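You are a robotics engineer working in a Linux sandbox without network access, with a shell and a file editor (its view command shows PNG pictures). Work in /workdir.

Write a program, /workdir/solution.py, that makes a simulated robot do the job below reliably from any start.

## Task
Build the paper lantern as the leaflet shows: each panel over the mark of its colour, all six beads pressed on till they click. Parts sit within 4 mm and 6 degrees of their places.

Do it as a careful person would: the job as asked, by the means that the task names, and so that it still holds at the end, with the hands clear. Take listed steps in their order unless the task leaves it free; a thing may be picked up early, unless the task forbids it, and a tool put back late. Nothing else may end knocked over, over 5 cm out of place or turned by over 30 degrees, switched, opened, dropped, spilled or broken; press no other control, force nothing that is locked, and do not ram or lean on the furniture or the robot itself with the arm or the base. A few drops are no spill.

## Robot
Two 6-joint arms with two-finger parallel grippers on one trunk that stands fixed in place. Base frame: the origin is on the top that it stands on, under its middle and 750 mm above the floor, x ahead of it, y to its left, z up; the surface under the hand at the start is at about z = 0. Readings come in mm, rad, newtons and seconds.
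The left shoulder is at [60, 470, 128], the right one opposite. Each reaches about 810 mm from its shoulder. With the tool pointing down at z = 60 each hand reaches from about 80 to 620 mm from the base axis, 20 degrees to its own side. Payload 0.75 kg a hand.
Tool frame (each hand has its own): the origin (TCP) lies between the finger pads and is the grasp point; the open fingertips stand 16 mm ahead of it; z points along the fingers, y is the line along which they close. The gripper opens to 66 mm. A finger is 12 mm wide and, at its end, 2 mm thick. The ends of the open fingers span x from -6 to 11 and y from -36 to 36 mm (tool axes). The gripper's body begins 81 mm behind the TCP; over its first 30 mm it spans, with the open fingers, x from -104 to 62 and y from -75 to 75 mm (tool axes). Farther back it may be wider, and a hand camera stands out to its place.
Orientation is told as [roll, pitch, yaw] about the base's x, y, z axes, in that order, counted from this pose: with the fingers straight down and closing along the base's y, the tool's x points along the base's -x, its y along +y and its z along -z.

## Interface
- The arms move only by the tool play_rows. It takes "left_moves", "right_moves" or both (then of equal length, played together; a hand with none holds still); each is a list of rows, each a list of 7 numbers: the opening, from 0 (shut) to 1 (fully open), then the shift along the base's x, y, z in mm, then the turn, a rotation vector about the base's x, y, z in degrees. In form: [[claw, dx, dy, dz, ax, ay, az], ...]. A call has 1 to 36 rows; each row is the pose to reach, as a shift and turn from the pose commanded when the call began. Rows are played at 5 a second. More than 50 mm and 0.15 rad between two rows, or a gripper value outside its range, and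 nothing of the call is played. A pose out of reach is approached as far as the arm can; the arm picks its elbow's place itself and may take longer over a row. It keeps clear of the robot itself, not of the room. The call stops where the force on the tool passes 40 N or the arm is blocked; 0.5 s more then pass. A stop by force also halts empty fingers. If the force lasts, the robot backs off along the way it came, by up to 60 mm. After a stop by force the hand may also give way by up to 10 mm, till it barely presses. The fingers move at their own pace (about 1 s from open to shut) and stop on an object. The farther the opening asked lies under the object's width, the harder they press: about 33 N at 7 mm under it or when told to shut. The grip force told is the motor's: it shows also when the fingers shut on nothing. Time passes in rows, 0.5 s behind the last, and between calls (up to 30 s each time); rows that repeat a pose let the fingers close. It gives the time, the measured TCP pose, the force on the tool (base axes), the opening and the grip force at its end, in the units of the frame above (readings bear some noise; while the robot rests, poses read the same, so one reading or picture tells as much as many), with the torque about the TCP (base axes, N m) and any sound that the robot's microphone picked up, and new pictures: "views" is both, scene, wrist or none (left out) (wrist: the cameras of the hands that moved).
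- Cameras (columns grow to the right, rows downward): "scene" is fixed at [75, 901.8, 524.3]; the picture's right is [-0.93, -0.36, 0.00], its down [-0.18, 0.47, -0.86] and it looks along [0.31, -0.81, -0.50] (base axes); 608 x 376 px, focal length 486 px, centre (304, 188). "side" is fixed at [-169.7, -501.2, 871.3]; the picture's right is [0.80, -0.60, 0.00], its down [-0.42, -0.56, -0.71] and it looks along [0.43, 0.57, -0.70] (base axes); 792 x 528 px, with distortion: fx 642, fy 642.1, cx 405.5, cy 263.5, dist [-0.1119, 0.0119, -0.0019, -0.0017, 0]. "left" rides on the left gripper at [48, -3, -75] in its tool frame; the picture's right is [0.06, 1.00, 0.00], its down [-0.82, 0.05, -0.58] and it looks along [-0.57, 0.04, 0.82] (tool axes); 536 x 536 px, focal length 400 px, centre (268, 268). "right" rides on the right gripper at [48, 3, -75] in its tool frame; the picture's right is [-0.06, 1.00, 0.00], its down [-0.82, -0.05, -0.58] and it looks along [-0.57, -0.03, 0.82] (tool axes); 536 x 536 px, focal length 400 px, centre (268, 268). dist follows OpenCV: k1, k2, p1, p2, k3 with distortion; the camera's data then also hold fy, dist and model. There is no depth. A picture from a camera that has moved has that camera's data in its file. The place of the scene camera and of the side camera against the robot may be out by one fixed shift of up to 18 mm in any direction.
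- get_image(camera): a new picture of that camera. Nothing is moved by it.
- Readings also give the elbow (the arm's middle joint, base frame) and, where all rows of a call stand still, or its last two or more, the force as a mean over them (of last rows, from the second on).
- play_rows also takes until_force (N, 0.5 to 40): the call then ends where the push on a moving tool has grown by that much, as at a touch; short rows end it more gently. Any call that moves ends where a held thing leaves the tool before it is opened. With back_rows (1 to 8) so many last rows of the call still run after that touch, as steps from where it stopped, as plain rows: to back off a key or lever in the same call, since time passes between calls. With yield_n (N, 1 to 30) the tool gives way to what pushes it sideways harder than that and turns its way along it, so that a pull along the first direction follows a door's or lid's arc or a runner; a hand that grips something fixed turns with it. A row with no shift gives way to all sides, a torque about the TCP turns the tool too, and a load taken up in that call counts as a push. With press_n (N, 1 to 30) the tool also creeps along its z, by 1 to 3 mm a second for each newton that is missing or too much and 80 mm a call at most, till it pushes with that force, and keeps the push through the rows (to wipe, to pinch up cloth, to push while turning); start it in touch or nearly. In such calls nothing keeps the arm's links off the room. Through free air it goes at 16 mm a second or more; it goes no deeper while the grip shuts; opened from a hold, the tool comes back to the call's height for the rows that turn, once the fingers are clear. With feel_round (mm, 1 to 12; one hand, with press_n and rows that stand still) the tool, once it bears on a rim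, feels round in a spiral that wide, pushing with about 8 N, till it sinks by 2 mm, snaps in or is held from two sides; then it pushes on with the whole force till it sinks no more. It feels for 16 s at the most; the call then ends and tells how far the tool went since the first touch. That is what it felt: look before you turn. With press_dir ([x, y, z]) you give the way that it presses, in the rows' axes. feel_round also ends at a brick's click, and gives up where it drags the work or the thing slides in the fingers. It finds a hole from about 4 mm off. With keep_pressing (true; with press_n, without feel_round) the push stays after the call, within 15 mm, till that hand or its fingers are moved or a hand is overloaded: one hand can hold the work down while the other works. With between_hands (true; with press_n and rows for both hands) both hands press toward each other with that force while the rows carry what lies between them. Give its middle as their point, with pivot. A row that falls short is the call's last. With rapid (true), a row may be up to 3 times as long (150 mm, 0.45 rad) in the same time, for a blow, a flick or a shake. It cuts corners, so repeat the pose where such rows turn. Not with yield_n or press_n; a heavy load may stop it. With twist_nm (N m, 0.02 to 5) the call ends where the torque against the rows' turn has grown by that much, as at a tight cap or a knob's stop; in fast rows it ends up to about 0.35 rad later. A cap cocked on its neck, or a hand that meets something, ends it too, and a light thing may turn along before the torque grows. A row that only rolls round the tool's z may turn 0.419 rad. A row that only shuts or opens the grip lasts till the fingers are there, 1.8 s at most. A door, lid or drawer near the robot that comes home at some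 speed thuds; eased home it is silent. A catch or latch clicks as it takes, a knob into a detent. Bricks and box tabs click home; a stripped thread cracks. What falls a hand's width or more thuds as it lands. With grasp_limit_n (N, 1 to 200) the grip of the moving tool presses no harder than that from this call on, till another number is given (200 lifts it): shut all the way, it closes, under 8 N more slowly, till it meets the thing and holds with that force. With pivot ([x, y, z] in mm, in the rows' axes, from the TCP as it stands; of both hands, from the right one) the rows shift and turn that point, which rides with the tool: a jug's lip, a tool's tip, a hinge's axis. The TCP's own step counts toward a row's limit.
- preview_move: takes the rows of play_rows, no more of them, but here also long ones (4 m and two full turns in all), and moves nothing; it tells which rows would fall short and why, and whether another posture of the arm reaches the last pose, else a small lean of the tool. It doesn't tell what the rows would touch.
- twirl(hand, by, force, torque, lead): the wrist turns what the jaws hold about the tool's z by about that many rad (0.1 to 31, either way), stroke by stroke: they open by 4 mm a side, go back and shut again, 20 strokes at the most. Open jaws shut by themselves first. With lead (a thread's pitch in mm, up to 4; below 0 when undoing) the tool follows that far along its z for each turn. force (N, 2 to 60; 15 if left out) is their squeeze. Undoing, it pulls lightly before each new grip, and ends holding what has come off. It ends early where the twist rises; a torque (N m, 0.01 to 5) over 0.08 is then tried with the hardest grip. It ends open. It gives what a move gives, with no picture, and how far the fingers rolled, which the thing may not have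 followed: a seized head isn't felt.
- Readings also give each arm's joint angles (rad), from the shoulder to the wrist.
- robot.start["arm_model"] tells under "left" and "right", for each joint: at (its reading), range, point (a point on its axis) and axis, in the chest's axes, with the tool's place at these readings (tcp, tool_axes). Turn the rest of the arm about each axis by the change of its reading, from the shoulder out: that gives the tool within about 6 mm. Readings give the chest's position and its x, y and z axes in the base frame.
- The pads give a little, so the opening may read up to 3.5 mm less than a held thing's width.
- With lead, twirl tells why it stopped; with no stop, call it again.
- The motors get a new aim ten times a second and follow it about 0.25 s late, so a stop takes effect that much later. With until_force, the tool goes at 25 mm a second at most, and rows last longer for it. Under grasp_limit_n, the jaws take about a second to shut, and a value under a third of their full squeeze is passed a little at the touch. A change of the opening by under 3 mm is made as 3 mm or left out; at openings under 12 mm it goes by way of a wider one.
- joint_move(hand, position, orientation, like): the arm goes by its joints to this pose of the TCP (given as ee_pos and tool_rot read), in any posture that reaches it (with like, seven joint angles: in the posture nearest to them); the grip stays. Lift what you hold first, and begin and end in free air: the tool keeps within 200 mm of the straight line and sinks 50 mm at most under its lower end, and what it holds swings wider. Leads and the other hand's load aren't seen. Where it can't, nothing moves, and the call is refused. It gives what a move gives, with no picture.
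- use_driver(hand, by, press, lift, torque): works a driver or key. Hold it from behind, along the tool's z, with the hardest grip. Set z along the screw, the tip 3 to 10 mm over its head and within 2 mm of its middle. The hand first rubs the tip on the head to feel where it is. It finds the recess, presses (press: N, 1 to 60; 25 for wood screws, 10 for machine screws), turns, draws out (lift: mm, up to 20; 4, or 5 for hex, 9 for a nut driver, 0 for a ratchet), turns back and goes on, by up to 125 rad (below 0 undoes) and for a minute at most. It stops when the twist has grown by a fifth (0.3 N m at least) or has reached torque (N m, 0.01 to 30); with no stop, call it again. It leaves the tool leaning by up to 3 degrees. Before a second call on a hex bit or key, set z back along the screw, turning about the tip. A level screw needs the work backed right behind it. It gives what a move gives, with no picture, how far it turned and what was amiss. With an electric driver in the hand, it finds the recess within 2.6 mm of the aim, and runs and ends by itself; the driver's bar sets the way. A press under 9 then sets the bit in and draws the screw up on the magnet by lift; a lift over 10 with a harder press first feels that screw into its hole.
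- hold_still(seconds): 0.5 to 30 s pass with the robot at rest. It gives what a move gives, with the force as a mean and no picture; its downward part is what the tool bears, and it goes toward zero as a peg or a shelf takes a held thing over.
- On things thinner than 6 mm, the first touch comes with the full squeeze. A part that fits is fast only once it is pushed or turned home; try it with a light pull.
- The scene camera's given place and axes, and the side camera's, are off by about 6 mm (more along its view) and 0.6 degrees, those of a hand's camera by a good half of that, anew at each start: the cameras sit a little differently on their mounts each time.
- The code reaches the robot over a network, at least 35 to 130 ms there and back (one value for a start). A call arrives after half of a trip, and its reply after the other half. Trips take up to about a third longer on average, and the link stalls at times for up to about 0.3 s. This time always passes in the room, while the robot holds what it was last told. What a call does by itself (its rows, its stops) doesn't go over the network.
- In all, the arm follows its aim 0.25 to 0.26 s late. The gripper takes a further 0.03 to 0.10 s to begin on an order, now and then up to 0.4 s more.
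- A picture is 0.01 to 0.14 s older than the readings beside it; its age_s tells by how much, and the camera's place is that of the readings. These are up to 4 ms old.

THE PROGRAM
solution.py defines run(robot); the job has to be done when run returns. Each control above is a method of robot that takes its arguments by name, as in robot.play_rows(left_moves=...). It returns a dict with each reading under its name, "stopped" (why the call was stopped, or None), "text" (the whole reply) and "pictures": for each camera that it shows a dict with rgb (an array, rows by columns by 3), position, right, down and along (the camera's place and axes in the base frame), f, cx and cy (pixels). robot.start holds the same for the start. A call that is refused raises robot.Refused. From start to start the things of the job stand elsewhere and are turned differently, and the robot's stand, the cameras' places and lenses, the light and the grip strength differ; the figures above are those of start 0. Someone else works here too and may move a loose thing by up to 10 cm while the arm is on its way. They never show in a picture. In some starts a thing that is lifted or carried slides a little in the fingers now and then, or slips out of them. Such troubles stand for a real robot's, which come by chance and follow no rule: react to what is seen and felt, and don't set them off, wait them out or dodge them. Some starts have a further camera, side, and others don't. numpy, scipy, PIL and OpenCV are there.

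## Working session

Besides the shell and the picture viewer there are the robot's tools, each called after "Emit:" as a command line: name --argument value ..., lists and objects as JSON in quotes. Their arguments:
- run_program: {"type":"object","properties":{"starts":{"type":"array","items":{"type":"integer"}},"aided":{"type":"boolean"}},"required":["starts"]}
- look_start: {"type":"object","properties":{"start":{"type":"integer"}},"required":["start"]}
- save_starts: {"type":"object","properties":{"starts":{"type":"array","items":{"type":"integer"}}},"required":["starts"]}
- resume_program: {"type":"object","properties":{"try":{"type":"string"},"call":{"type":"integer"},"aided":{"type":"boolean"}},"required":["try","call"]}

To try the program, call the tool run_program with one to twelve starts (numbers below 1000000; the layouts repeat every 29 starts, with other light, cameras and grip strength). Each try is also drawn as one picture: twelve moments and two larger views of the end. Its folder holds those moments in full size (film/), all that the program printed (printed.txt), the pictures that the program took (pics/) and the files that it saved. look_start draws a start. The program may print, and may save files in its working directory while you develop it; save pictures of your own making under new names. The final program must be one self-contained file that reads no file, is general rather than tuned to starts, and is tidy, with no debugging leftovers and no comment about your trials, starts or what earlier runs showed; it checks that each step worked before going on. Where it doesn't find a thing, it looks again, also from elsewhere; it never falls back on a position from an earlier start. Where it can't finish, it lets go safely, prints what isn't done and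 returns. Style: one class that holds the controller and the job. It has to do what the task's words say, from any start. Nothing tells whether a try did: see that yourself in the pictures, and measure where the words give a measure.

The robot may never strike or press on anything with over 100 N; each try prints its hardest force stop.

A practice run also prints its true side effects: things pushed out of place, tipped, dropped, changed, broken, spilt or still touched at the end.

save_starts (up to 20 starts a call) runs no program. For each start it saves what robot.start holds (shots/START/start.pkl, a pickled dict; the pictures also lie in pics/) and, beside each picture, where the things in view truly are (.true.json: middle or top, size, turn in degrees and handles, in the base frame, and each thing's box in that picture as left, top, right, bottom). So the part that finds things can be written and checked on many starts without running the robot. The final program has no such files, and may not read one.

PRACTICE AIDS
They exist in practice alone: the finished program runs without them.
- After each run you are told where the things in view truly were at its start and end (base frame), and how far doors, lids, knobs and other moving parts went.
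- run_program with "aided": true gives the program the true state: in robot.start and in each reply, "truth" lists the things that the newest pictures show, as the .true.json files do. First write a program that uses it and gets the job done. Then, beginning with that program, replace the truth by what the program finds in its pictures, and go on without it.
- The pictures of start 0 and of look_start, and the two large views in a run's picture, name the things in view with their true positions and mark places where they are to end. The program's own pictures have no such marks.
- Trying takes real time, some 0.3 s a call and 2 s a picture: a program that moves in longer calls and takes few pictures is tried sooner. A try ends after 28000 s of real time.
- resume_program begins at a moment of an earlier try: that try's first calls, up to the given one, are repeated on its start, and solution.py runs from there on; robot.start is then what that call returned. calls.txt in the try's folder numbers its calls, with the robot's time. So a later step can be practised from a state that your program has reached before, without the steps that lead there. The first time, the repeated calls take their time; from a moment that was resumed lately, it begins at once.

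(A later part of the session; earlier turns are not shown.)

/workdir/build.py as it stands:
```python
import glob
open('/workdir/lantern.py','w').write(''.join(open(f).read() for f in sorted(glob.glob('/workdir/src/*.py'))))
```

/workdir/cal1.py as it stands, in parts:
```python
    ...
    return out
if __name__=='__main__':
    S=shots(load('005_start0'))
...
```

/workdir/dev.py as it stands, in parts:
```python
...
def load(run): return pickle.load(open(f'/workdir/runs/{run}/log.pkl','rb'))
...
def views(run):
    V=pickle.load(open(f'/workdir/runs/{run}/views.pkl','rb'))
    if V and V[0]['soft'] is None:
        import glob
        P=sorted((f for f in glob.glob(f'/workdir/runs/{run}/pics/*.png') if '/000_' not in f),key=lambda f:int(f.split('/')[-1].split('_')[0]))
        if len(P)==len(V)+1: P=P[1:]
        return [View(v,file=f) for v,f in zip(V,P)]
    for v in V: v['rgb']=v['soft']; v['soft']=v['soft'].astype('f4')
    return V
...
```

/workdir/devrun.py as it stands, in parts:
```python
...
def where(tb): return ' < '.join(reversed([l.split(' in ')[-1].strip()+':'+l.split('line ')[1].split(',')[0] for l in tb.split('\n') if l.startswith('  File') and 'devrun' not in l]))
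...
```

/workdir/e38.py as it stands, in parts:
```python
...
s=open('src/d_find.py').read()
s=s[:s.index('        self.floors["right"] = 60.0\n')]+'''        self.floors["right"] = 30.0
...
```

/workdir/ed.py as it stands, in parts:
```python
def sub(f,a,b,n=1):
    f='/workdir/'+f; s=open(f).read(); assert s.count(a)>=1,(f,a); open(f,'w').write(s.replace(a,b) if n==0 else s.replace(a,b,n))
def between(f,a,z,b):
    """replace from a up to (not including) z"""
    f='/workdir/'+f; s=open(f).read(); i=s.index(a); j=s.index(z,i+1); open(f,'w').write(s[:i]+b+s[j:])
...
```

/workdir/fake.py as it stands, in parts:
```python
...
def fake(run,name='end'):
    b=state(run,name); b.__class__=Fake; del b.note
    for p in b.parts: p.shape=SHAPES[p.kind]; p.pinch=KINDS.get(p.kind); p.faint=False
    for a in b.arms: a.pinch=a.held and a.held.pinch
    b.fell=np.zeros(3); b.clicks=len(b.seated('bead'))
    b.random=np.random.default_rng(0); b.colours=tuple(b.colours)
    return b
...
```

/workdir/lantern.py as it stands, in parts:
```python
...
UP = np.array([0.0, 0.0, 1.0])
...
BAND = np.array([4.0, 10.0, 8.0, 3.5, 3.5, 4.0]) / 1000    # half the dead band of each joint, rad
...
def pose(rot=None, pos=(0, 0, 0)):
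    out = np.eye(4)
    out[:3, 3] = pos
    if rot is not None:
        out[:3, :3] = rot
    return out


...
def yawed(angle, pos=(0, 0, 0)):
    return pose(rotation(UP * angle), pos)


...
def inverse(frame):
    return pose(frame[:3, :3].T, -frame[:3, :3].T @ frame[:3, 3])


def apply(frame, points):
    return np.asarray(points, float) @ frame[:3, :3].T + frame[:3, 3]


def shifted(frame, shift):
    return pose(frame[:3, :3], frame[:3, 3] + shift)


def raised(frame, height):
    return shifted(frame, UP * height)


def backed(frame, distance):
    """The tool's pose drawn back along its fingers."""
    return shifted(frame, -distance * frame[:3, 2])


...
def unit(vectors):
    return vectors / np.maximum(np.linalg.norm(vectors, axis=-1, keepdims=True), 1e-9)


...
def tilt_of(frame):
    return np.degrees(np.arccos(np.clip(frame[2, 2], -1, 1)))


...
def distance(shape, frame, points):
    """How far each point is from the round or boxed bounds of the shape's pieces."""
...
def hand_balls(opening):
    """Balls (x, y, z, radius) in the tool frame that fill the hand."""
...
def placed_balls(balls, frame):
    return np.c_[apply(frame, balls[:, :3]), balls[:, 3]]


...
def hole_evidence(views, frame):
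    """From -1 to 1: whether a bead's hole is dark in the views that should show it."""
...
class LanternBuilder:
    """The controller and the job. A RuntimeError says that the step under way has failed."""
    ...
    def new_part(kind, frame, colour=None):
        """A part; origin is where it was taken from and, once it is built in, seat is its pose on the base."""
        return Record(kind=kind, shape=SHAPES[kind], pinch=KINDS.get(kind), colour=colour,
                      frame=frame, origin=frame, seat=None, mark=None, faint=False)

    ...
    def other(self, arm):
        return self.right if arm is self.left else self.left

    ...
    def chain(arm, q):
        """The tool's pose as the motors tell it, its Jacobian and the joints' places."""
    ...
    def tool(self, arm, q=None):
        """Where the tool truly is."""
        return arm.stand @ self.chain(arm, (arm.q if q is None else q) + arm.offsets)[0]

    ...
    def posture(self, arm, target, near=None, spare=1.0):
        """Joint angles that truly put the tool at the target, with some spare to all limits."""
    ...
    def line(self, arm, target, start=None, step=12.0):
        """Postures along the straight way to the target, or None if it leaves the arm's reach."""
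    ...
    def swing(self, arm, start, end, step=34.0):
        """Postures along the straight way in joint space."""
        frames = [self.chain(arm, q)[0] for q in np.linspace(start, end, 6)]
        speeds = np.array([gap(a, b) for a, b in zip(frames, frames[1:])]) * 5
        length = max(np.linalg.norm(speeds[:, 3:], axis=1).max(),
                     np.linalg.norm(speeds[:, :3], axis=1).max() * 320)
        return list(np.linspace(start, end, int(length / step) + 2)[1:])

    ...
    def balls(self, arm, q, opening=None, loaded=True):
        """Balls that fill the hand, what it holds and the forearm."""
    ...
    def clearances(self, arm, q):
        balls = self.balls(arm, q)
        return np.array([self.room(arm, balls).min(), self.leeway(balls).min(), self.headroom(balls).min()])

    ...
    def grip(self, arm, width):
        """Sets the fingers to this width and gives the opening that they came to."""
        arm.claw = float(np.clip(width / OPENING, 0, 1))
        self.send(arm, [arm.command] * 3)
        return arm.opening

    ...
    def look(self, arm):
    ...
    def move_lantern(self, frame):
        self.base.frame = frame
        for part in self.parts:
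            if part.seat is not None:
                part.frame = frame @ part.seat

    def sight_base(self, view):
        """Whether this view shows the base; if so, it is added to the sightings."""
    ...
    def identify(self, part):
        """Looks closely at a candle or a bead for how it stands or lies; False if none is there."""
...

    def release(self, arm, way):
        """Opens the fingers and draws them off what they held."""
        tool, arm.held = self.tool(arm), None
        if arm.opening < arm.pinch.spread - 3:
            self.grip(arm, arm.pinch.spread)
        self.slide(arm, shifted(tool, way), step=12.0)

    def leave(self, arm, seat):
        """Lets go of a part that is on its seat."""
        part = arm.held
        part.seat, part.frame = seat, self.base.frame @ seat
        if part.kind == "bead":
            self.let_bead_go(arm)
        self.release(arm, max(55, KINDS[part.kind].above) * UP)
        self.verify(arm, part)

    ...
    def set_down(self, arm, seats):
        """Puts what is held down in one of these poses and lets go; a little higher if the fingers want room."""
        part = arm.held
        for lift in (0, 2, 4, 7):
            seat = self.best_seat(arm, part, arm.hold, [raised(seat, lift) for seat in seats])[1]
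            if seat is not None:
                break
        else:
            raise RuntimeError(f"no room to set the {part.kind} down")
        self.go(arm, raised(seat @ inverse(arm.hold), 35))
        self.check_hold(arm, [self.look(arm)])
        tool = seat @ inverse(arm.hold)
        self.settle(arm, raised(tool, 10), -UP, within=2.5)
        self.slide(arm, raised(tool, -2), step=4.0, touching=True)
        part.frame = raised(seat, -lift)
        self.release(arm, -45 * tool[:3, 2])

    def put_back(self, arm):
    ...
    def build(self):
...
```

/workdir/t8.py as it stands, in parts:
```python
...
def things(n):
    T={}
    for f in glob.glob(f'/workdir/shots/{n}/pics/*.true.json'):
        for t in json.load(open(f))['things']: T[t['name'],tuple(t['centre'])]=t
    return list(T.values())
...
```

View /workdir/v/a.png

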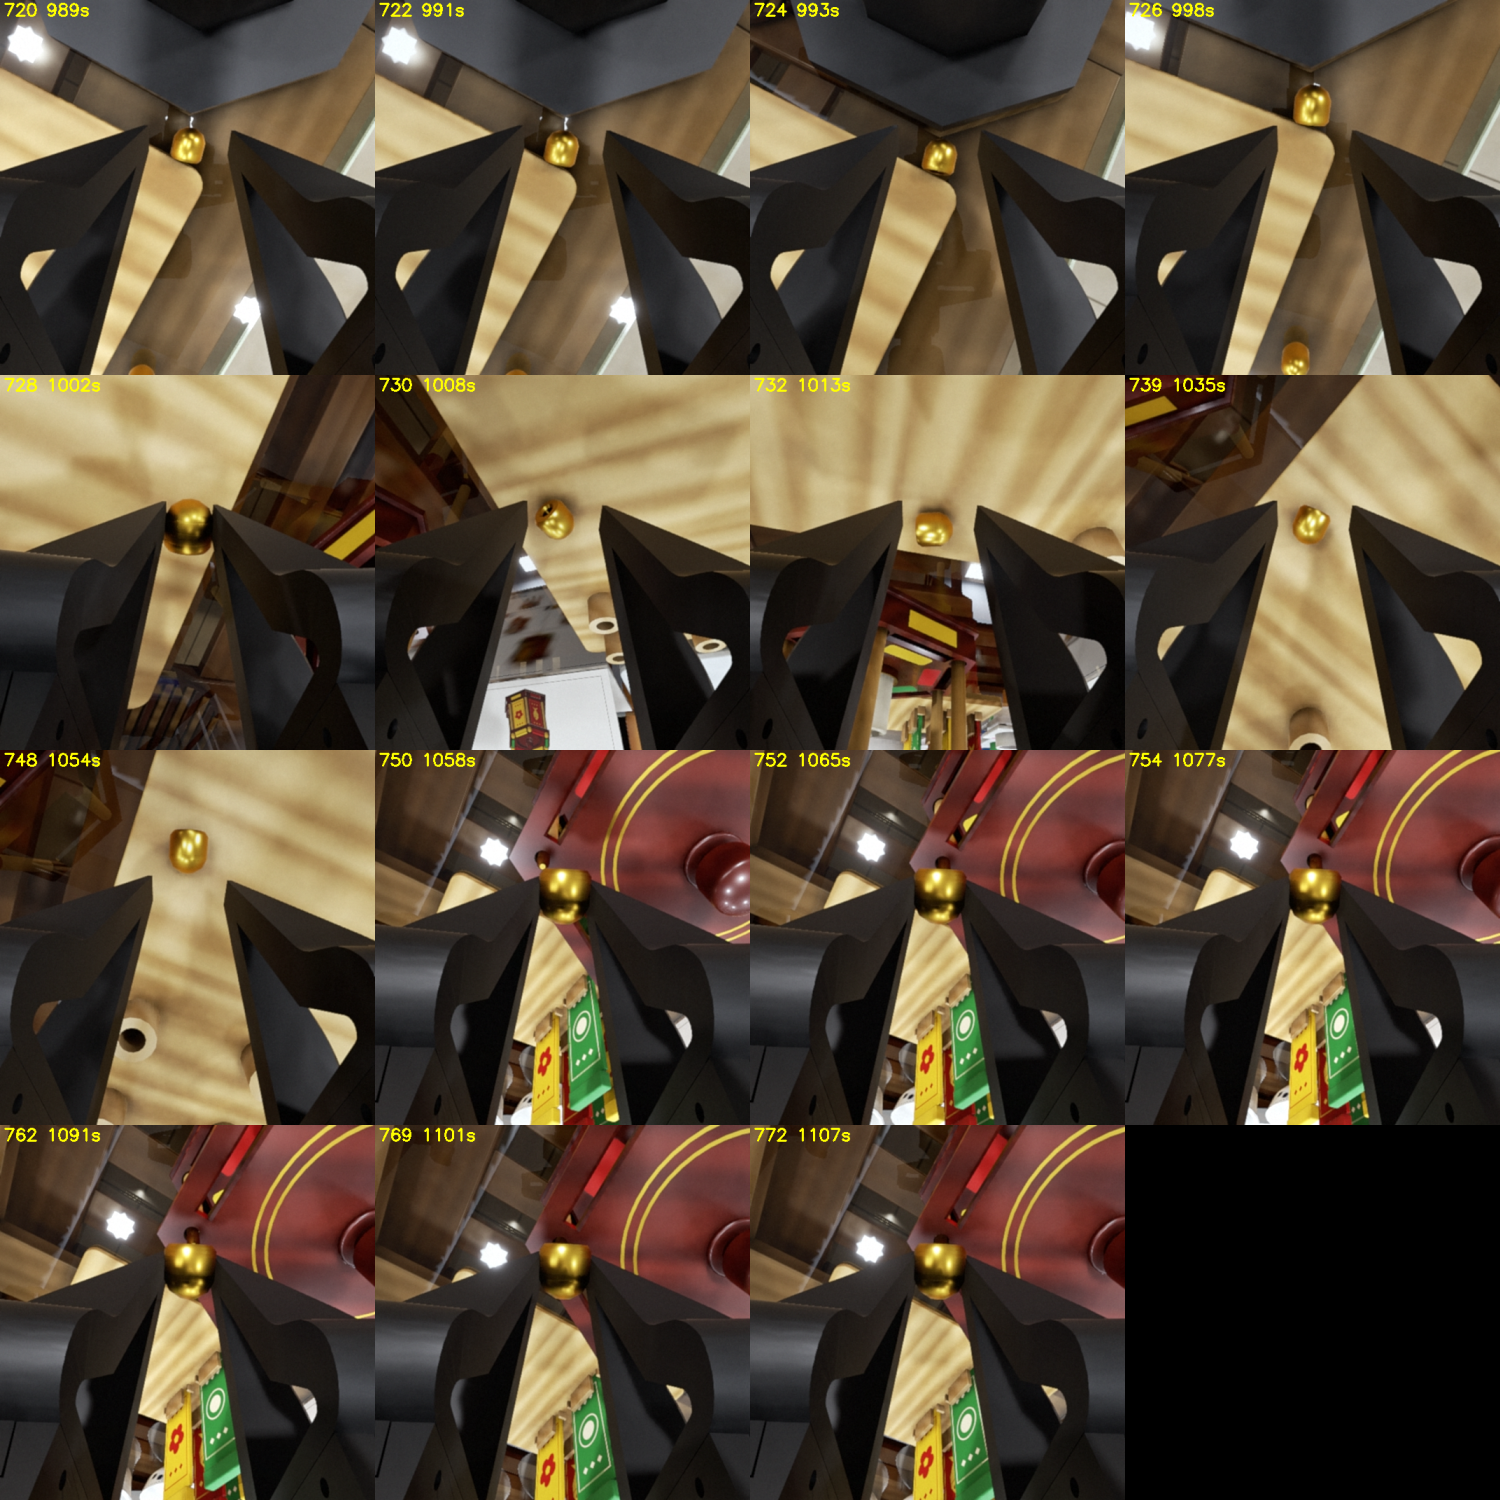

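```bash
cd /workdir && cat > t80.py <<'EOF'
import sys,glob,json,cv2,os,numpy as np
run=sys.argv[1]; T={int(l.split()[0]):float(l.split()[1]) for l in open(f'runs/{run}/calls.txt')}
files=sorted((int(os.path.basename(f).split('_')[0]),f) for f in glob.glob(f'runs/{run}/pics/*.png'))
ims=[]
for c,f in files:
    if int(sys.argv[2])<=c<=int(sys.argv[3]):
        im=cv2.imread(f); j=json.load(open(f[:-3]+'json')); print(c,T.get(c),j['position'],j['along'])
        cv2.putText(im,f'{c} {T.get(c,0):.0f}s',(5,22),0,.8,(0,255,255),2); ims.append(cv2.resize(im,None,fx=.6,fy=.6,interpolation=cv2.INTER_AREA))
while len(ims)%4: ims.append(ims[0]*0)
cv2.imwrite('v/a.png',np.vstack([np.hstack(ims[i:i+4]) for i in range(0,len(ims),4)]))
EOF
python3 t80.py 076_start237 720 765; cat runs/076_start237/printed.txt; tail -2 runs/076_start237/calls.txt; ls runs/076_start237/pics | sort -n | tail -2
```

```text
721 990.9 [283.6, 339.5, 146.4] [0.418, 0.0976, -0.9032]
728 1001.8 [152.4, 281.0, 334.9] [0.3409, -0.1282, -0.9313]
730 1008.0 [177.0, 399.9, 344.4] [0.2344, -0.1267, -0.9638]
734 1016.2 [158.7, 528.5, 332.4] [0.3778, -0.0948, -0.921]
736 1019.9 [318.0, 505.6, 330.4] [0.3622, 0.064, -0.9299]
738 1035.0 [260.3, 390.2, 336.8] [0.3638, -0.1249, -0.923]
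740 1036.9 [321.4, 294.4, 332.0] [0.31, -0.1901, -0.9316]
742 1040.3 [303.6, 542.6, 162.9] [0.289, 0.1026, -0.9518]
744 1043.6 [255.0, 621.5, 125.8] [0.5923, -0.4923, -0.6378]
747 1054.2 [316.5, 460.8, 125.6] [0.0864, 0.7382, -0.669]
749 1058.4 [294.5, 541.8, 138.7] [0.5083, 0.214, -0.8342]
755 1078.9 [207.0, 177.3, 292.5] [0.3273, -0.4472, -0.8325]
At 832 s: the bead does not go on
At 885 s: the bead does not go on
At 1091 s: the lantern is not where it was
The lantern is built.
1116 1865.0 s play_rows
1117 1870.0 s play_rows
1181_left.json
1181_left.png
```

View /workdir/v/a.png

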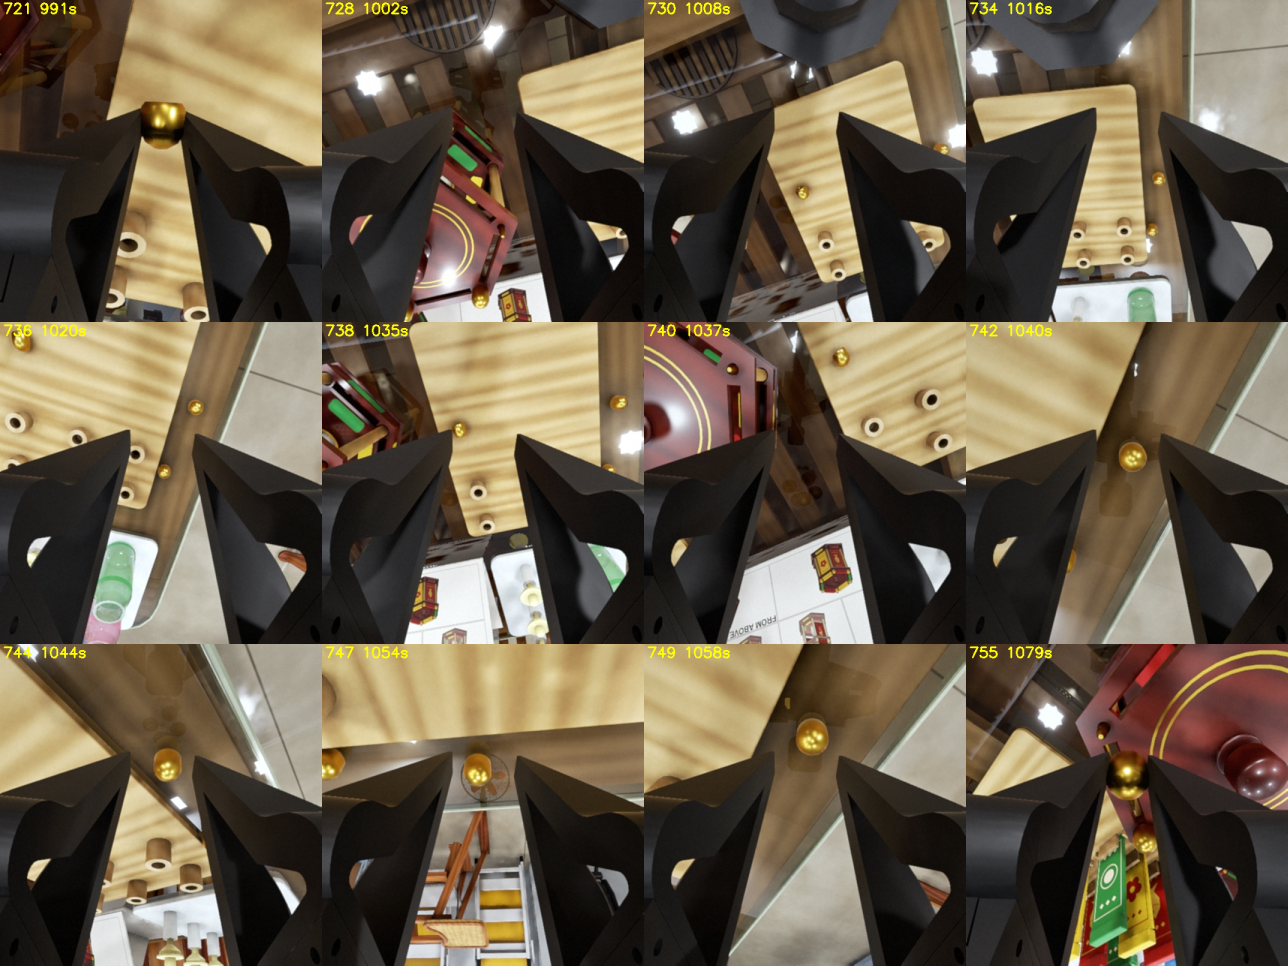

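```bash
cd /workdir && cat > t80.py <<'EOF'
import sys,glob,json,cv2,os,numpy as np
run=sys.argv[1]; gets=[(int(c[0]),float(c[1])) for c in map(str.split,open(f'runs/{run}/calls.txt')) if c[-1]=='get_image']
files=[f for n,f in sorted((int(os.path.basename(f).split('_')[0]),f) for f in glob.glob(f'runs/{run}/pics/*.png')) if n]
assert len(files)==len(gets)
ims=[]
for (c,t),f in zip(gets,files):
    if int(sys.argv[2])<=c<=int(sys.argv[3]):
        im=cv2.imread(f); j=json.load(open(f[:-3]+'json')); print(c,t,os.path.basename(f),j['position'],j['along'])
        cv2.putText(im,f'{c} {t:.0f}s',(5,22),0,.8,(0,255,255),2); ims.append(cv2.resize(im,None,fx=.6,fy=.6,interpolation=cv2.INTER_AREA))
while len(ims)%4: ims.append(ims[0]*0)
cv2.imwrite('v/a.png',np.vstack([np.hstack(ims[i:i+4]) for i in range(0,len(ims),4)]))
EOF
python3 t80.py 076_start237 720 765
```

```text
720 989.4 775_left.png [194.9, 179.6, 252.1] [0.3137, -0.429, -0.8471]
722 991.0 777_left.png [194.9, 181.2, 265.5] [0.3158, -0.4226, -0.8495]
724 993.0 779_left.png [195.2, 181.0, 323.0] [0.3151, -0.4315, -0.8453]
726 997.5 781_left.png [220.8, 389.2, 130.8] [0.6884, -0.2874, -0.6659]
728 1001.8 783_left.png [305.4, 449.2, 126.7] [0.0807, -0.765, -0.639]
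730 1008.0 785_left.png [320.7, 340.1, 163.1] [0.068, 0.13, -0.9892]
732 1012.9 787_left.png [368.3, 352.1, 149.2] [-0.0707, -0.0073, -0.9975]
739 1035.1 794_left.png [390.0, 282.4, 54.7] [-0.7208, 0.6795, 0.1365]
748 1054.3 804_left.png [221.5, 382.0, 127.9] [0.6691, -0.3061, -0.6772]
750 1058.5 806_left.png [305.2, 447.2, 127.0] [0.0743, -0.7528, -0.6541]
752 1064.8 808_left.png [319.0, 342.4, 168.8] [0.0775, 0.0846, -0.9934]
754 1077.1 810_left.png [284.2, 379.2, 146.2] [0.3945, -0.3832, -0.8352]
762 1091.3 818_left.png [260.8, 281.7, 290.5] [0.4535, -0.3047, -0.8375]
```

View /workdir/v/a.png

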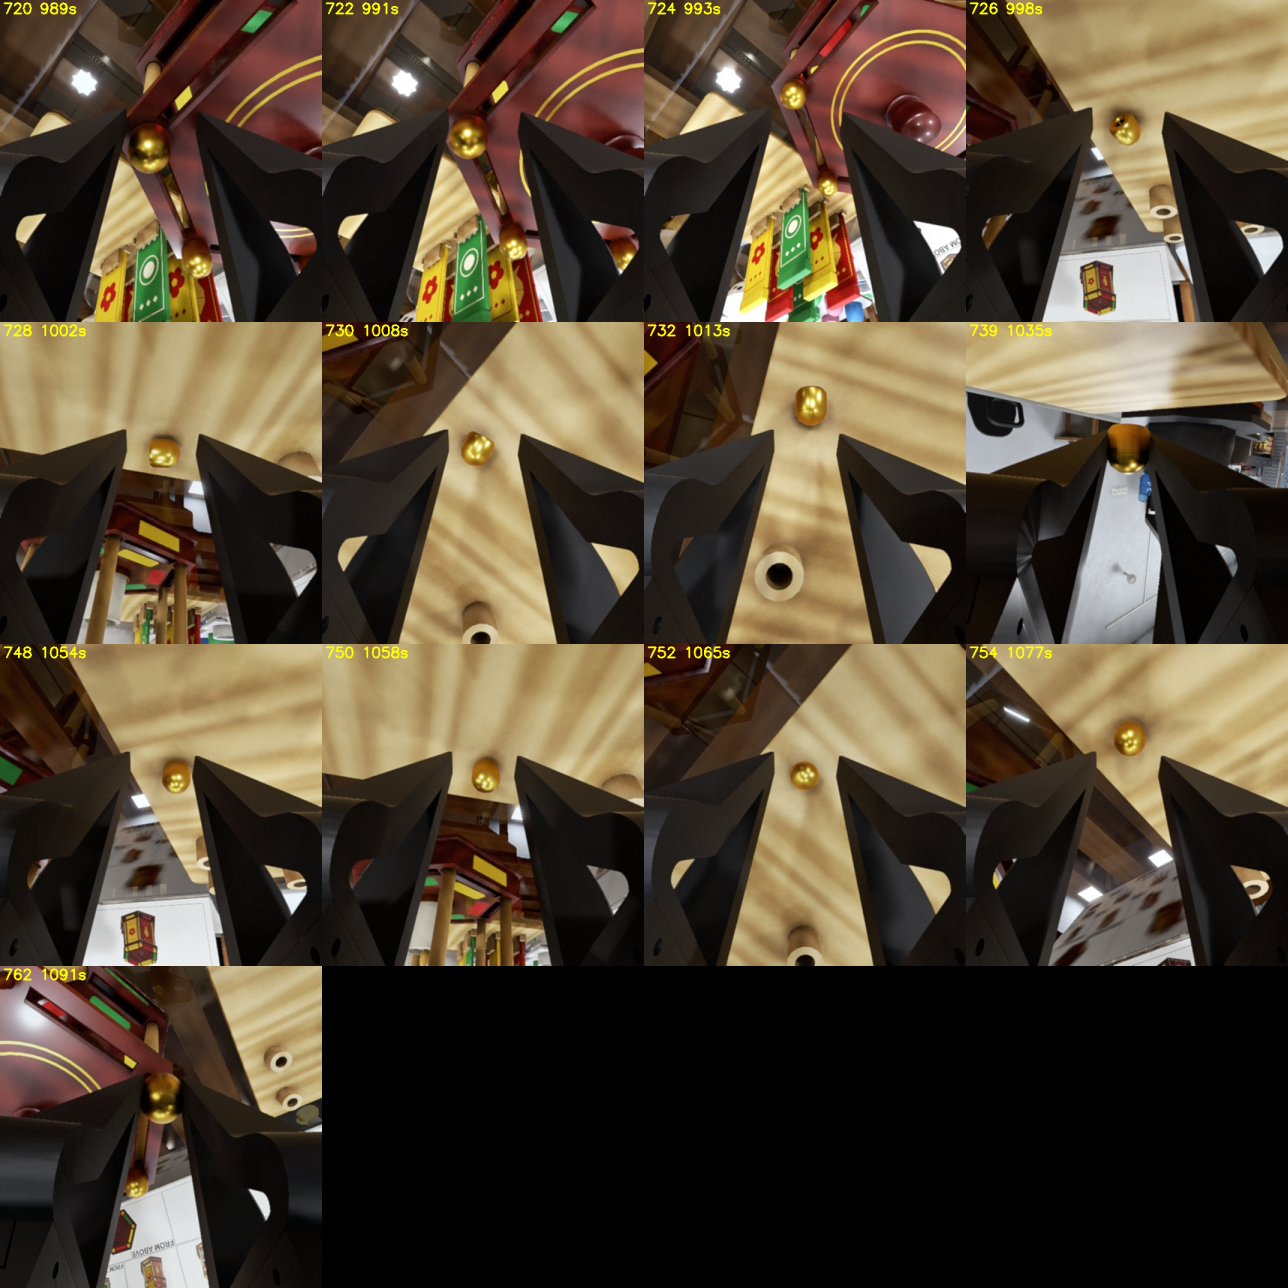

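```bash
cd /workdir && python3 t80.py 076_start234 445 490
```

```text
447 760.9 498_left.png [191.6, 191.7, 255.6] [0.3018, -0.3904, -0.8698]
449 762.5 500_left.png [191.6, 190.6, 268.3] [0.2993, -0.3851, -0.873]
451 764.5 502_left.png [190.6, 191.3, 326.7] [0.2978, -0.3919, -0.8705]
453 769.4 505_left.png [312.5, 494.0, 165.8] [0.3024, 0.0782, -0.95]
455 773.7 507_left.png [279.5, 582.2, 125.4] [0.4482, -0.5983, -0.6642]
457 780.2 509_left.png [308.6, 410.9, 124.0] [0.2506, 0.7335, -0.6318]
460 794.3 512_left.png [383.2, 622.9, 55.8] [-0.2724, -0.9598, -0.0684]
467 811.4 520_left.png [353.9, 276.9, 144.8] [-0.1709, 0.2384, -0.956]
474 823.8 527_left.png [236.9, 349.9, 129.9] [0.643, -0.3729, -0.669]
476 827.2 529_left.png [325.1, 400.0, 126.7] [-0.0295, -0.7479, -0.6632]
478 833.5 531_left.png [321.1, 294.6, 167.0] [0.1046, 0.1321, -0.9858]
480 846.1 533_left.png [297.5, 332.1, 147.6] [0.3765, -0.4097, -0.8309]
489 861.4 543_left.png [253.6, 244.1, 293.4] [0.376, -0.4063, -0.8328]
```

View /workdir/v/a.png

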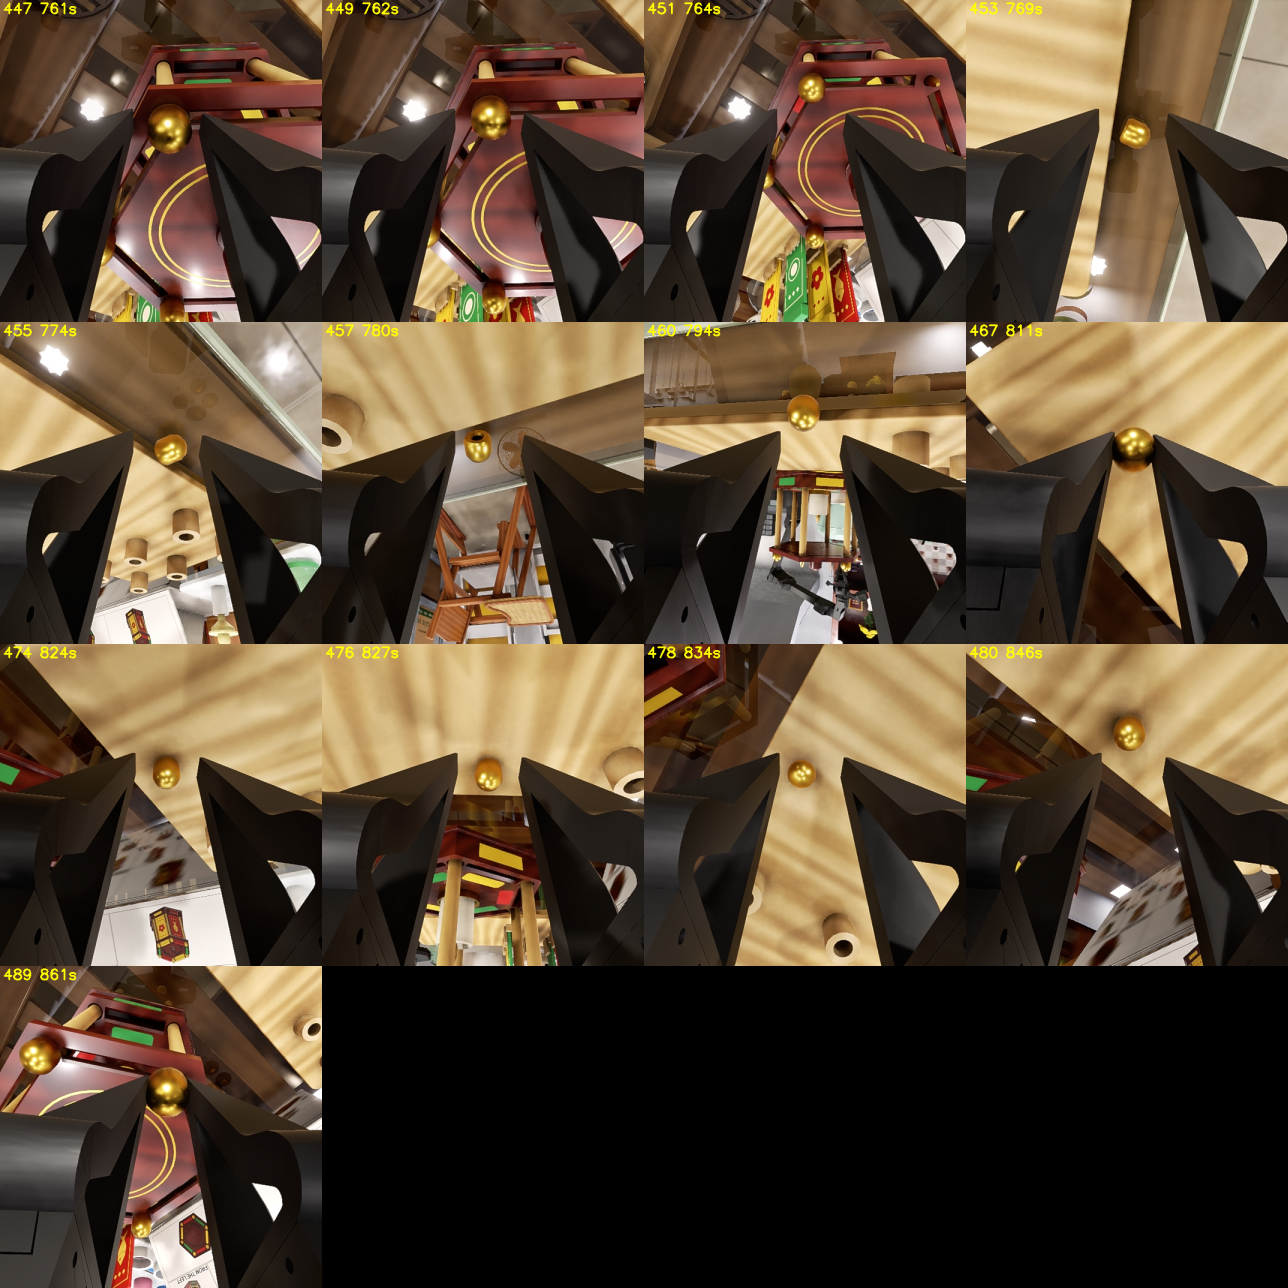

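```bash
cd /workdir && cat > t81.py <<'EOF'
from fake import *
import json
b=fake('075_start239','s13'); a=b.left
for run,pic_,base in (('076_start234','520',(285,129,-83)),('076_start237','794',(293,174,-90))):
    j=json.load(open(f'runs/{run}/pics/{pic_}_left.json'))
    cam=pose(Rotation.from_matrix(np.c_[j['right'],j['down'],j['along']]).as_matrix(),j['position']); T=cam@inverse(a.lens)
    b.move_lantern(yawed(np.radians(base[2]),(*base[:2],0)))
    print(run,'tool',T[:3,3].round(),T[:3,2].round(2))
    for name,F in [('above',T),('down',raised(T,-35))]+[('back %d'%k,backed(raised(T,-35),k)) for k in (15,30,45)]:
        B=placed_balls(hand_balls(27),F)
        d=[(round((distance(p.shape,p.frame,B[:,:3])-B[:,3]).min()),p.kind) for p in b.parts if p.seat is not None or p.kind=='base']
        print('  ',name,sorted(d)[:3])
EOF
python3 t81.py
```

```text
076_start234 tool [337. 301.  62.] [-0.54  0.58 -0.62]
   above [(14, 'post'), (24, 'roof'), (37, 'bead')]
   down [(14, 'post'), (26, 'base'), (37, 'post')]
   back 15 [(3, 'post'), (28, 'base'), (37, 'roof')]
   back 30 [(-6, 'post'), (31, 'base'), (37, 'roof')]
   back 45 [(-9, 'post'), (31, 'roof'), (36, 'base')]
076_start237 tool [325. 342.  63.] [-0.65  0.61 -0.46]
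   above [(19, 'post'), (24, 'post'), (27, 'roof')]
   down [(17, 'base'), (19, 'post'), (24, 'post')]
   back 15 [(11, 'post'), (17, 'base'), (27, 'roof')]
   back 30 [(-3, 'post'), (19, 'base'), (27, 'roof')]
   back 45 [(-15, 'post'), (23, 'base'), (28, 'roof')]
```

```bash
cd /workdir
cat > e59.py <<'EOF'
from ed import *
between(E,'    def release(self, arm, way):','    def leave(self, arm, seat):','''    def release(self, arm, *ways):
        """Opens the fingers and draws them off what they held, by the first of these ways that has room."""
        tool, arm.held = self.tool(arm), None
        if arm.opening < arm.pinch.spread - 3:
            self.grip(arm, arm.pinch.spread)

        def room(way):
            path = self.line(arm, shifted(tool, way))
            return min(10, *(self.clearances(arm, q)[0] for q in path[1:])) if path else -np.inf

        self.slide(arm, shifted(tool, max(ways, key=room)))

''')
sub(E,'''        self.release(arm, -45 * tool[:3, 2])
''','''        self.release(arm, *(45 * unit(share * UP - (1 - share) * tool[:3, 2]) for share in (0, 0.5, 0.75, 1)))
''')
EOF
cat ed.py; python3 e59.py && python3 build.py && grep -n "def release" -A 16 lantern.py
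cat > t82.py <<'EOF'
"""dry run with an audit of the hand's room on every unrouted move"""
import sys; N=list(map(int,sys.argv[1:])); sys.argv=['x']
from t8 import *
class Audit(Dry):
    def audit(s,arm,path,what):
        names=[]; f=sys._getframe(2)
        while f and len(names)<3: names.append(f.f_code.co_name); f=f.f_back
        worst=(99,None)
        for q in path:
            B=s.balls(arm,q,loaded=False); tip=apply(s.tool(arm,q),(0,0,10))
            body=np.linalg.norm(B[:,:3]-tip,axis=1)>40
            for p in s.parts:
                if p is arm.held or p is s.other(arm).held: continue
                d=distance(p.shape,p.frame,B[:,:3])-B[:,3]
                worst=min(worst,(round(d[body].min(),1),p.kind+('*' if p.seat is not None else '')),(round(d[~body].min()+4,1),'tip:'+p.kind+('*' if p.seat is not None else '')),key=lambda t:t[0]) if not (p.kind=='bead' and 'leave' in names) else worst
        if worst[0]<5: print('LOW',what,worst,arm.held and arm.held.kind,'<'.join(names))
    def slide(s,arm,target,step=12.,touching=False):
        p=s.line(arm,target)
        if p: s.audit(arm,p,'slide')
        return super().slide(arm,target,step,touching)
    def settle(s,arm,target,way,*a,**k):
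        goal=s.posture(arm,target,arm.q,spare=0.); back=s.posture(arm,shifted(target,-12*way),arm.q,spare=0.)
        if goal is not None and back is not None:
            back=back-goal; back=np.where(back<0,-1,1)*np.maximum(np.abs(back),2.5*BAND)
            s.audit(arm,s.swing(arm,arm.q,goal+back-2*np.sign(back)*BAND,12.)+[goal],'settle')
        return super().settle(arm,target,way,*a,**k)
    def glide(s,arm,frames,step):
        s.audit(arm,[q for q in (s.posture(arm,f@inverse(arm.hold),arm.q,spare=0.) for f in frames) if q is not None],'glide'); return super().glide(arm,frames,step)
for n in N:
    st=pickle.load(open(f'/workdir/shots/{n}/start.pkl','rb')); b=Audit(Record(start=st,Refused=KeyboardInterrupt)); b.things=things(n); b.n=n
    c=time.process_time(); print('== layout',n)
    try: b.build()
    except Exception: print(traceback.format_exc()[-600:])
    print('cpu %.0f'%(time.process_time()-c),flush=True)
EOF
(OMP_NUM_THREADS=1 timeout 560 python3 -u t82.py 2 5 > o1.txt 2>&1 &); OMP_NUM_THREADS=1 timeout 560 python3 -u t82.py 20 4 > o2.txt 2>&1; sleep 5; cat o1.txt o2.txt | cut -c1-140
```

```text
def sub(f,a,b,n=1):
    f='/workdir/'+f; s=open(f).read(); assert s.count(a)>=1,(f,a); open(f,'w').write(s.replace(a,b) if n==0 else s.replace(a,b,n))
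def between(f,a,z,b):
    """replace from a up to (not including) z"""
    f='/workdir/'+f; s=open(f).read(); i=s.index(a); j=s.index(z,i+1); open(f,'w').write(s[:i]+b+s[j:])
A,B,C,D,E,F='src/a_head.py','src/b_vision.py','src/c_control.py','src/d_find.py','src/e_hand.py','src/f_job.py'
1670:    def release(self, arm, *ways):
1671-        """Opens the fingers and draws them off what they held, by the first of these ways that has room."""
1672-        tool, arm.held = self.tool(arm), None
1673-        if arm.opening < arm.pinch.spread - 3:
1674-            self.grip(arm, arm.pinch.spread)
1675-
1676-        def room(way):
1677-            path = self.line(arm, shifted(tool, way))
1678-            return min(10, *(self.clearances(arm, q)[0] for q in path[1:])) if path else -np.inf
1679-
1680-        self.slide(arm, shifted(tool, max(ways, key=room)))
1681-
1682-    def leave(self, arm, seat):
1683-        """Lets go of a part that is on its seat."""
1684-        part = arm.held
1685-        part.seat, part.frame = seat, self.base.frame @ seat
1686-        if part.kind == "bead":
== layout 2
rearranged bead 86 -> 0 cpu 5
rearranged bead 125 -> 90 cpu 6
LOW slide (np.float64(4.8), 'tip:board') bead set_down<rearrange<rearrange
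rearranged bead 90 -> 0 cpu 4
rearranged bead 154 -> 90 cpu 10
LOW slide (np.float64(4.8), 'tip:board') bead set_down<rearrange<rearrange
rearranged bead 90 -> 0 cpu 4
The lantern is built.
cpu 122
== layout 5
rearranged bead 154 -> 90 cpu 9
LOW slide (np.float64(4.8), 'tip:board') bead set_down<rearrange<rearrange
rearranged bead 90 -> 0 cpu 4
The lantern is built.
cpu 103
== layout 20
rearranged bead 154 -> 90 cpu 94
rearranged bead 90 -> 0 cpu 3
rearranged bead 86 -> 0 cpu 3
rearranged bead 154 -> 90 cpu 5
LOW slide (np.float64(4.8), 'tip:board') bead set_down<rearrange<rearrange
rearranged bead 90 -> 0 cpu 6
rearranged bead 154 -> 90 cpu 9
LOW slide (np.float64(4.8), 'tip:board') bead set_down<rearrange<rearrange
rearranged bead 90 -> 0 cpu 3
LOW slide (np.float64(4.6), 'panel') None close_on<take<take
The lantern is built.
cpu 219
== layout 4
rearranged bead 125 -> 90 cpu 9
LOW slide (np.float64(4.8), 'tip:board') bead set_down<rearrange<rearrange
rearranged bead 90 -> 0 cpu 3
rearranged bead 154 -> 90 cpu 5
LOW slide (np.float64(4.8), 'tip:board') bead set_down<rearrange<rearrange
rearranged bead 90 -> 0 cpu 3
rearranged bead 125 -> 90 cpu 6
LOW slide (np.float64(4.8), 'tip:board') bead set_down<rearrange<rearrange
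rearranged bead 90 -> 0 cpu 3
LOW slide (np.float64(4.4), 'tip:board') bead set_down<rearrange<rearrange
rearranged bead 154 -> 90 cpu 80
LOW slide (np.float64(4.8), 'tip:board') bead set_down<rearrange<rearrange
rearranged bead 90 -> 0 cpu 5
rearranged bead 154 -> 90 cpu 4
LOW slide (np.float64(4.8), 'tip:board') bead set_down<rearrange<rearrange
rearranged bead 90 -> 0 cpu 4
LOW slide (np.float64(4.5), 'panel') None close_on<take<take
The lantern is built.
cpu 214
```

Emit:
save_starts --starts '[237]'

```text
shots/237: start.pkl, pics/000_scene.true.json, pics/000_right.true.json, pics/000_left.true.json, pics/000_side.true.json
```

```bash
cd /workdir && python3 - <<'EOF'
from ed import *
sub(E,"return min(10, *(self.clearances(arm, q)[0] for q in path[1:])) if path else -np.inf","return min([10] + [self.clearances(arm, q)[0] for q in path[1:]]) if path else -np.inf")
EOF
python3 build.py; sed -i "s/if worst\[0\]<5: print/if worst[0]<5 and not (worst[1]=='tip:board' and worst[0]>3): print/" t82.py
(OMP_NUM_THREADS=1 nohup python3 -u t82.py 0 1 3 6 7 8 9 10 11 12 13 14 15 16 17 18 19 21 22 23 24 25 26 27 28 > o3.txt 2>&1 &)
cat dev.py | head -60
cat > t83.py <<'EOF'
"""offline replay of a self-contained run's pictures: calibration on the base, then identify"""
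from dev import *
from lantern import *
import glob,json,os
class Pics:
    def __init__(s,run,start): s.start=start; s.Refused=KeyboardInterrupt; s.files=dict(sorted((int(os.path.basename(f).split('_')[0]),f) for f in glob.glob(f'/workdir/runs/{run}/pics/*.png')))
    def get_image(s,camera):
        f=s.files[s.n]; j=json.load(open(f[:-3]+'json')); j['rgb']=cv2.imread(f)[...,::-1]; return {'text':'','pictures':{camera:j}}
def replay(run,n):
    r=Pics(run,pickle.load(open(f'/workdir/shots/{n}/start.pkl','rb'))); b=LanternBuilder(r)
    for a in b.arms:
        p=r.start['pictures'][a.name]; a.lens=inverse(b.chain(a,a.q)[0])@pose(Rotation.from_matrix(np.c_[p['right'],p['down'],p['along']]).as_matrix(),p['position'])
    def view(k,opening=66):
        a=b.left if 'left' in r.files[k] else b.right; r.n=k; p=r.get_image(a.name)['pictures'][a.name]
        T=pose(Rotation.from_matrix(np.c_[p['right'],p['down'],p['along']]).as_matrix(),p['position'])@inverse(a.lens)
        keep=a.stand,a.offsets; a.stand,a.offsets=np.eye(4),np.zeros(6); a.q=b.posture(a,T,spare=-1); a.stand,a.offsets=keep; a.opening=opening
        return b.look(a)
    for k in list(r.files)[3:14]: b.sight_base(view(k))
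    return b,view
if __name__=='__main__':
    b,view=replay('076_start237',237); print(len(b.sightings),b.base.frame[:3,3],np.degrees(b.left.offsets))
    for ks in ((625,628,630),(781,783,785),(804,806,808)):
        V=[view(k,27) for k in ks]; b.see=lambda *a: list(V); p=b.new_part('bead',pose(None,(315,350,8)))
        fit=b.fit; L=[]
        def spy(*a,**k): f=fit(*a,**k); L.append(f); return f
        b.fit=spy; r=b.identify(p); del b.fit
        print(ks,r,p.frame[:3,3].round(1),p.frame[:3,2].round(2))
        for f in sorted(L,key=lambda f:-f.share-.2*hole_evidence(V,f.frame))[:7]: print('   %.2f hole %.2f tilt %.0f'%(f.share,hole_evidence(V,f.frame),tilt_of(f.frame)),f.frame[:3,2].round(2),apply(f.frame,9*UP).round(1))
EOF
OMP_NUM_THREADS=1 timeout 500 python3 t83.py
```

```text
import cv2, numpy as np, pickle
from scipy.spatial.transform import Rotation as Rot
R0=np.diag([-1.,1,-1])
def RR(rpy): return Rot.from_euler('xyz',rpy).as_matrix()@R0
def load(run): return pickle.load(open(f'/workdir/runs/{run}/log.pkl','rb'))
def shots(L):
    out=[]; last=None
    for n,h,o in L:
        if n in('move','start'): last=o
        else: out.append((n,h,o['pictures'][h],last))
    return out
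def sheet(ims,name,cols=3,scale=1):
    ims=[cv2.cvtColor(np.ascontiguousarray(i),cv2.COLOR_RGB2BGR) for i in ims]
    H=max(i.shape[0] for i in ims); W=max(i.shape[1] for i in ims)
    ims=[cv2.copyMakeBorder(i,0,H-i.shape[0],0,W-i.shape[1],0) for i in ims]
    while len(ims)%cols: ims.append(np.zeros_like(ims[0]))
    im=np.vstack([np.hstack(ims[i:i+cols]) for i in range(0,len(ims),cols)])
    if scale!=1: im=cv2.resize(im,None,fx=scale,fy=scale,interpolation=cv2.INTER_AREA if scale<1 else cv2.INTER_CUBIC)
    cv2.imwrite(f'/workdir/v/{name}.png',im)
import sys; sys.path.insert(0,'/workdir')
np.set_printoptions(suppress=True,linewidth=170,precision=2)
def views(run):
    V=pickle.load(open(f'/workdir/runs/{run}/views.pkl','rb'))
    if V and V[0]['soft'] is None:
        import glob
        P=sorted((f for f in glob.glob(f'/workdir/runs/{run}/pics/*.png') if '/000_' not in f),key=lambda f:int(f.split('/')[-1].split('_')[0]))
        if len(P)==len(V)+1: P=P[1:]
        return [View(v,file=f) for v,f in zip(V,P)]
    for v in V: v['rgb']=v['soft']; v['soft']=v['soft'].astype('f4')
    return V
def View(v,file): v['file']=file; return v
def pic(v):
    if v['soft'] is None:
        v['rgb']=cv2.imread(v['file'])[...,::-1].copy(); v['soft']=cv2.GaussianBlur(v['rgb'].astype('f4'),(0,0),.7); v['free']=np.unpackbits(v['free'])[:536*536].reshape(536,536)
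    return v
def state(run,name='end'):
    import lantern
    b=object.__new__(lantern.LanternBuilder); b.__dict__.update(pickle.load(open(f'/workdir/runs/{run}/{name}.pkl','rb'))); b.note=lambda *a:print(*a); return b
def draw(v,P,k=1,col=(0,255,255),im=None):
    import lantern
    if im is None: im=cv2.resize(v['rgb'],None,fx=k,fy=k,interpolation=cv2.INTER_CUBIC)
    for u in lantern.project(v,np.asarray(P)[:,:3]):
        if np.abs(u).max()<2000: cv2.circle(im,tuple(((u+.5)*k-.5).round().astype(int).tolist()),1 if k>1 else 0,col,-1)
    return im
def rectify(v,origin,ex,ey,xr,yr,k=8,grid=5):
    import lantern
    xs=np.arange(xr[0],xr[1],1/k); ys=np.arange(yr[1],yr[0],-1/k)
    P=np.array(origin)+xs[None,:,None]*np.array(ex)+ys[:,None,None]*np.array(ey)
    u=lantern.project(v,P).astype('f4'); im=cv2.remap(v['rgb'],u[...,0],u[...,1],cv2.INTER_CUBIC)
    if grid:
        for x in range(int(np.ceil(xr[0]/grid))*grid,int(xr[1]),grid):
            for y in range(int(np.ceil(yr[0]/grid))*grid,int(yr[1]),grid):
                cv2.circle(im,(int((x-xr[0])*k),int((yr[1]-y)*k)),1 if (x%(2*grid) or y%(2*grid)) else 2,(0,0,255),-1)
        for y in range(int(np.ceil(yr[0]/grid/2))*grid*2,int(yr[1]),grid*2): cv2.putText(im,str(y),(0,int((yr[1]-y)*k)),0,.4,(0,255,255))
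        for x in range(int(np.ceil(xr[0]/grid/2))*grid*2,int(xr[1]),grid*2): cv2.putText(im,str(x),(int((x-xr[0])*k),10),0,.4,(0,255,255))
    return im
def tri(*obs):
    import lantern
    rs=[(v['cam'][:3,3],lantern.sight(v,u)) for v,u in obs]
    return np.linalg.solve(sum(np.eye(3)-np.outer(r,r) for p,r in rs),sum((np.eye(3)-np.outer(r,r))@p for p,r in rs))
11 [300.31 178.02  -0.  ] [-0.21 -0.28 -0.02 -1.69 -1.08  1.27]
(625, 628, 630) True [311.8 350.1  16.1] [ 0.96  0.27 -0.04]
   0.56 hole -1.00 tilt 92 [ 0.96  0.27 -0.04] [320.4 352.5  15.7]
   0.36 hole 0.00 tilt 67 [0.36 0.85 0.38] [320.8 352.   15.7]
   0.34 hole 0.00 tilt 71 [-0.94 -0.1   0.32] [318.9 352.2  15.9]
   0.53 hole -1.00 tilt 93 [ 0.96  0.28 -0.05] [320.4 352.6  15.8]
   0.30 hole 0.00 tilt 21 [0.16 0.32 0.93] [321.  352.7  15.1]
   0.47 hole -1.00 tilt 102 [ 0.96  0.17 -0.2 ] [320.4 352.6  15.9]
   0.24 hole 0.00 tilt 110 [-0.92 -0.21 -0.34] [319.4 352.4  15.3]
(781, 783, 785) True [314.3 351.9  17.1] [ 0.98  0.16 -0.12]
   0.54 hole -0.41 tilt 97 [ 0.98  0.16 -0.12] [323.1 353.3  16. ]
   0.55 hole -0.96 tilt 92 [ 0.97  0.22 -0.04] [323.2 353.2  15.8]
   0.53 hole -0.89 tilt 92 [ 0.98  0.2  -0.04] [323.2 353.2  16. ]
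   0.35 hole 0.00 tilt 24 [0.19 0.36 0.91] [323.7 353.1  15.5]
   0.34 hole 0.00 tilt 77 [-0.97 -0.1   0.23] [321.7 352.8  15.9]
   0.33 hole 0.00 tilt 24 [0.19 0.35 0.92] [323.7 353.2  15.4]
   0.31 hole 0.00 tilt 77 [0.27 0.93 0.23] [323.8 352.7  15.8]
(804, 806, 808) True [322.1 353.4   7.3] [-0.  0.  1.]
   0.65 hole 0.00 tilt 2 [-0.02  0.02  1.  ] [322.1 353.4  16.2]
   0.64 hole 0.00 tilt 2 [-0.02  0.02  1.  ] [322.1 353.4  16.2]
   0.61 hole 0.00 tilt 0 [-0.  0.  1.] [322.1 353.4  16.3]
   0.44 hole 0.00 tilt 82 [-0.19  0.97  0.13] [322.  352.8  13.5]
   0.62 hole -1.00 tilt 178 [ 0.03 -0.02 -1.  ] [322.2 353.4  13.4]
   0.62 hole -1.00 tilt 179 [ 0.02 -0.02 -1.  ] [322.1 353.4  13.5]
   0.39 hole 0.00 tilt 84 [-0.94  0.33  0.1 ] [322.6 353.5  13.7]
```

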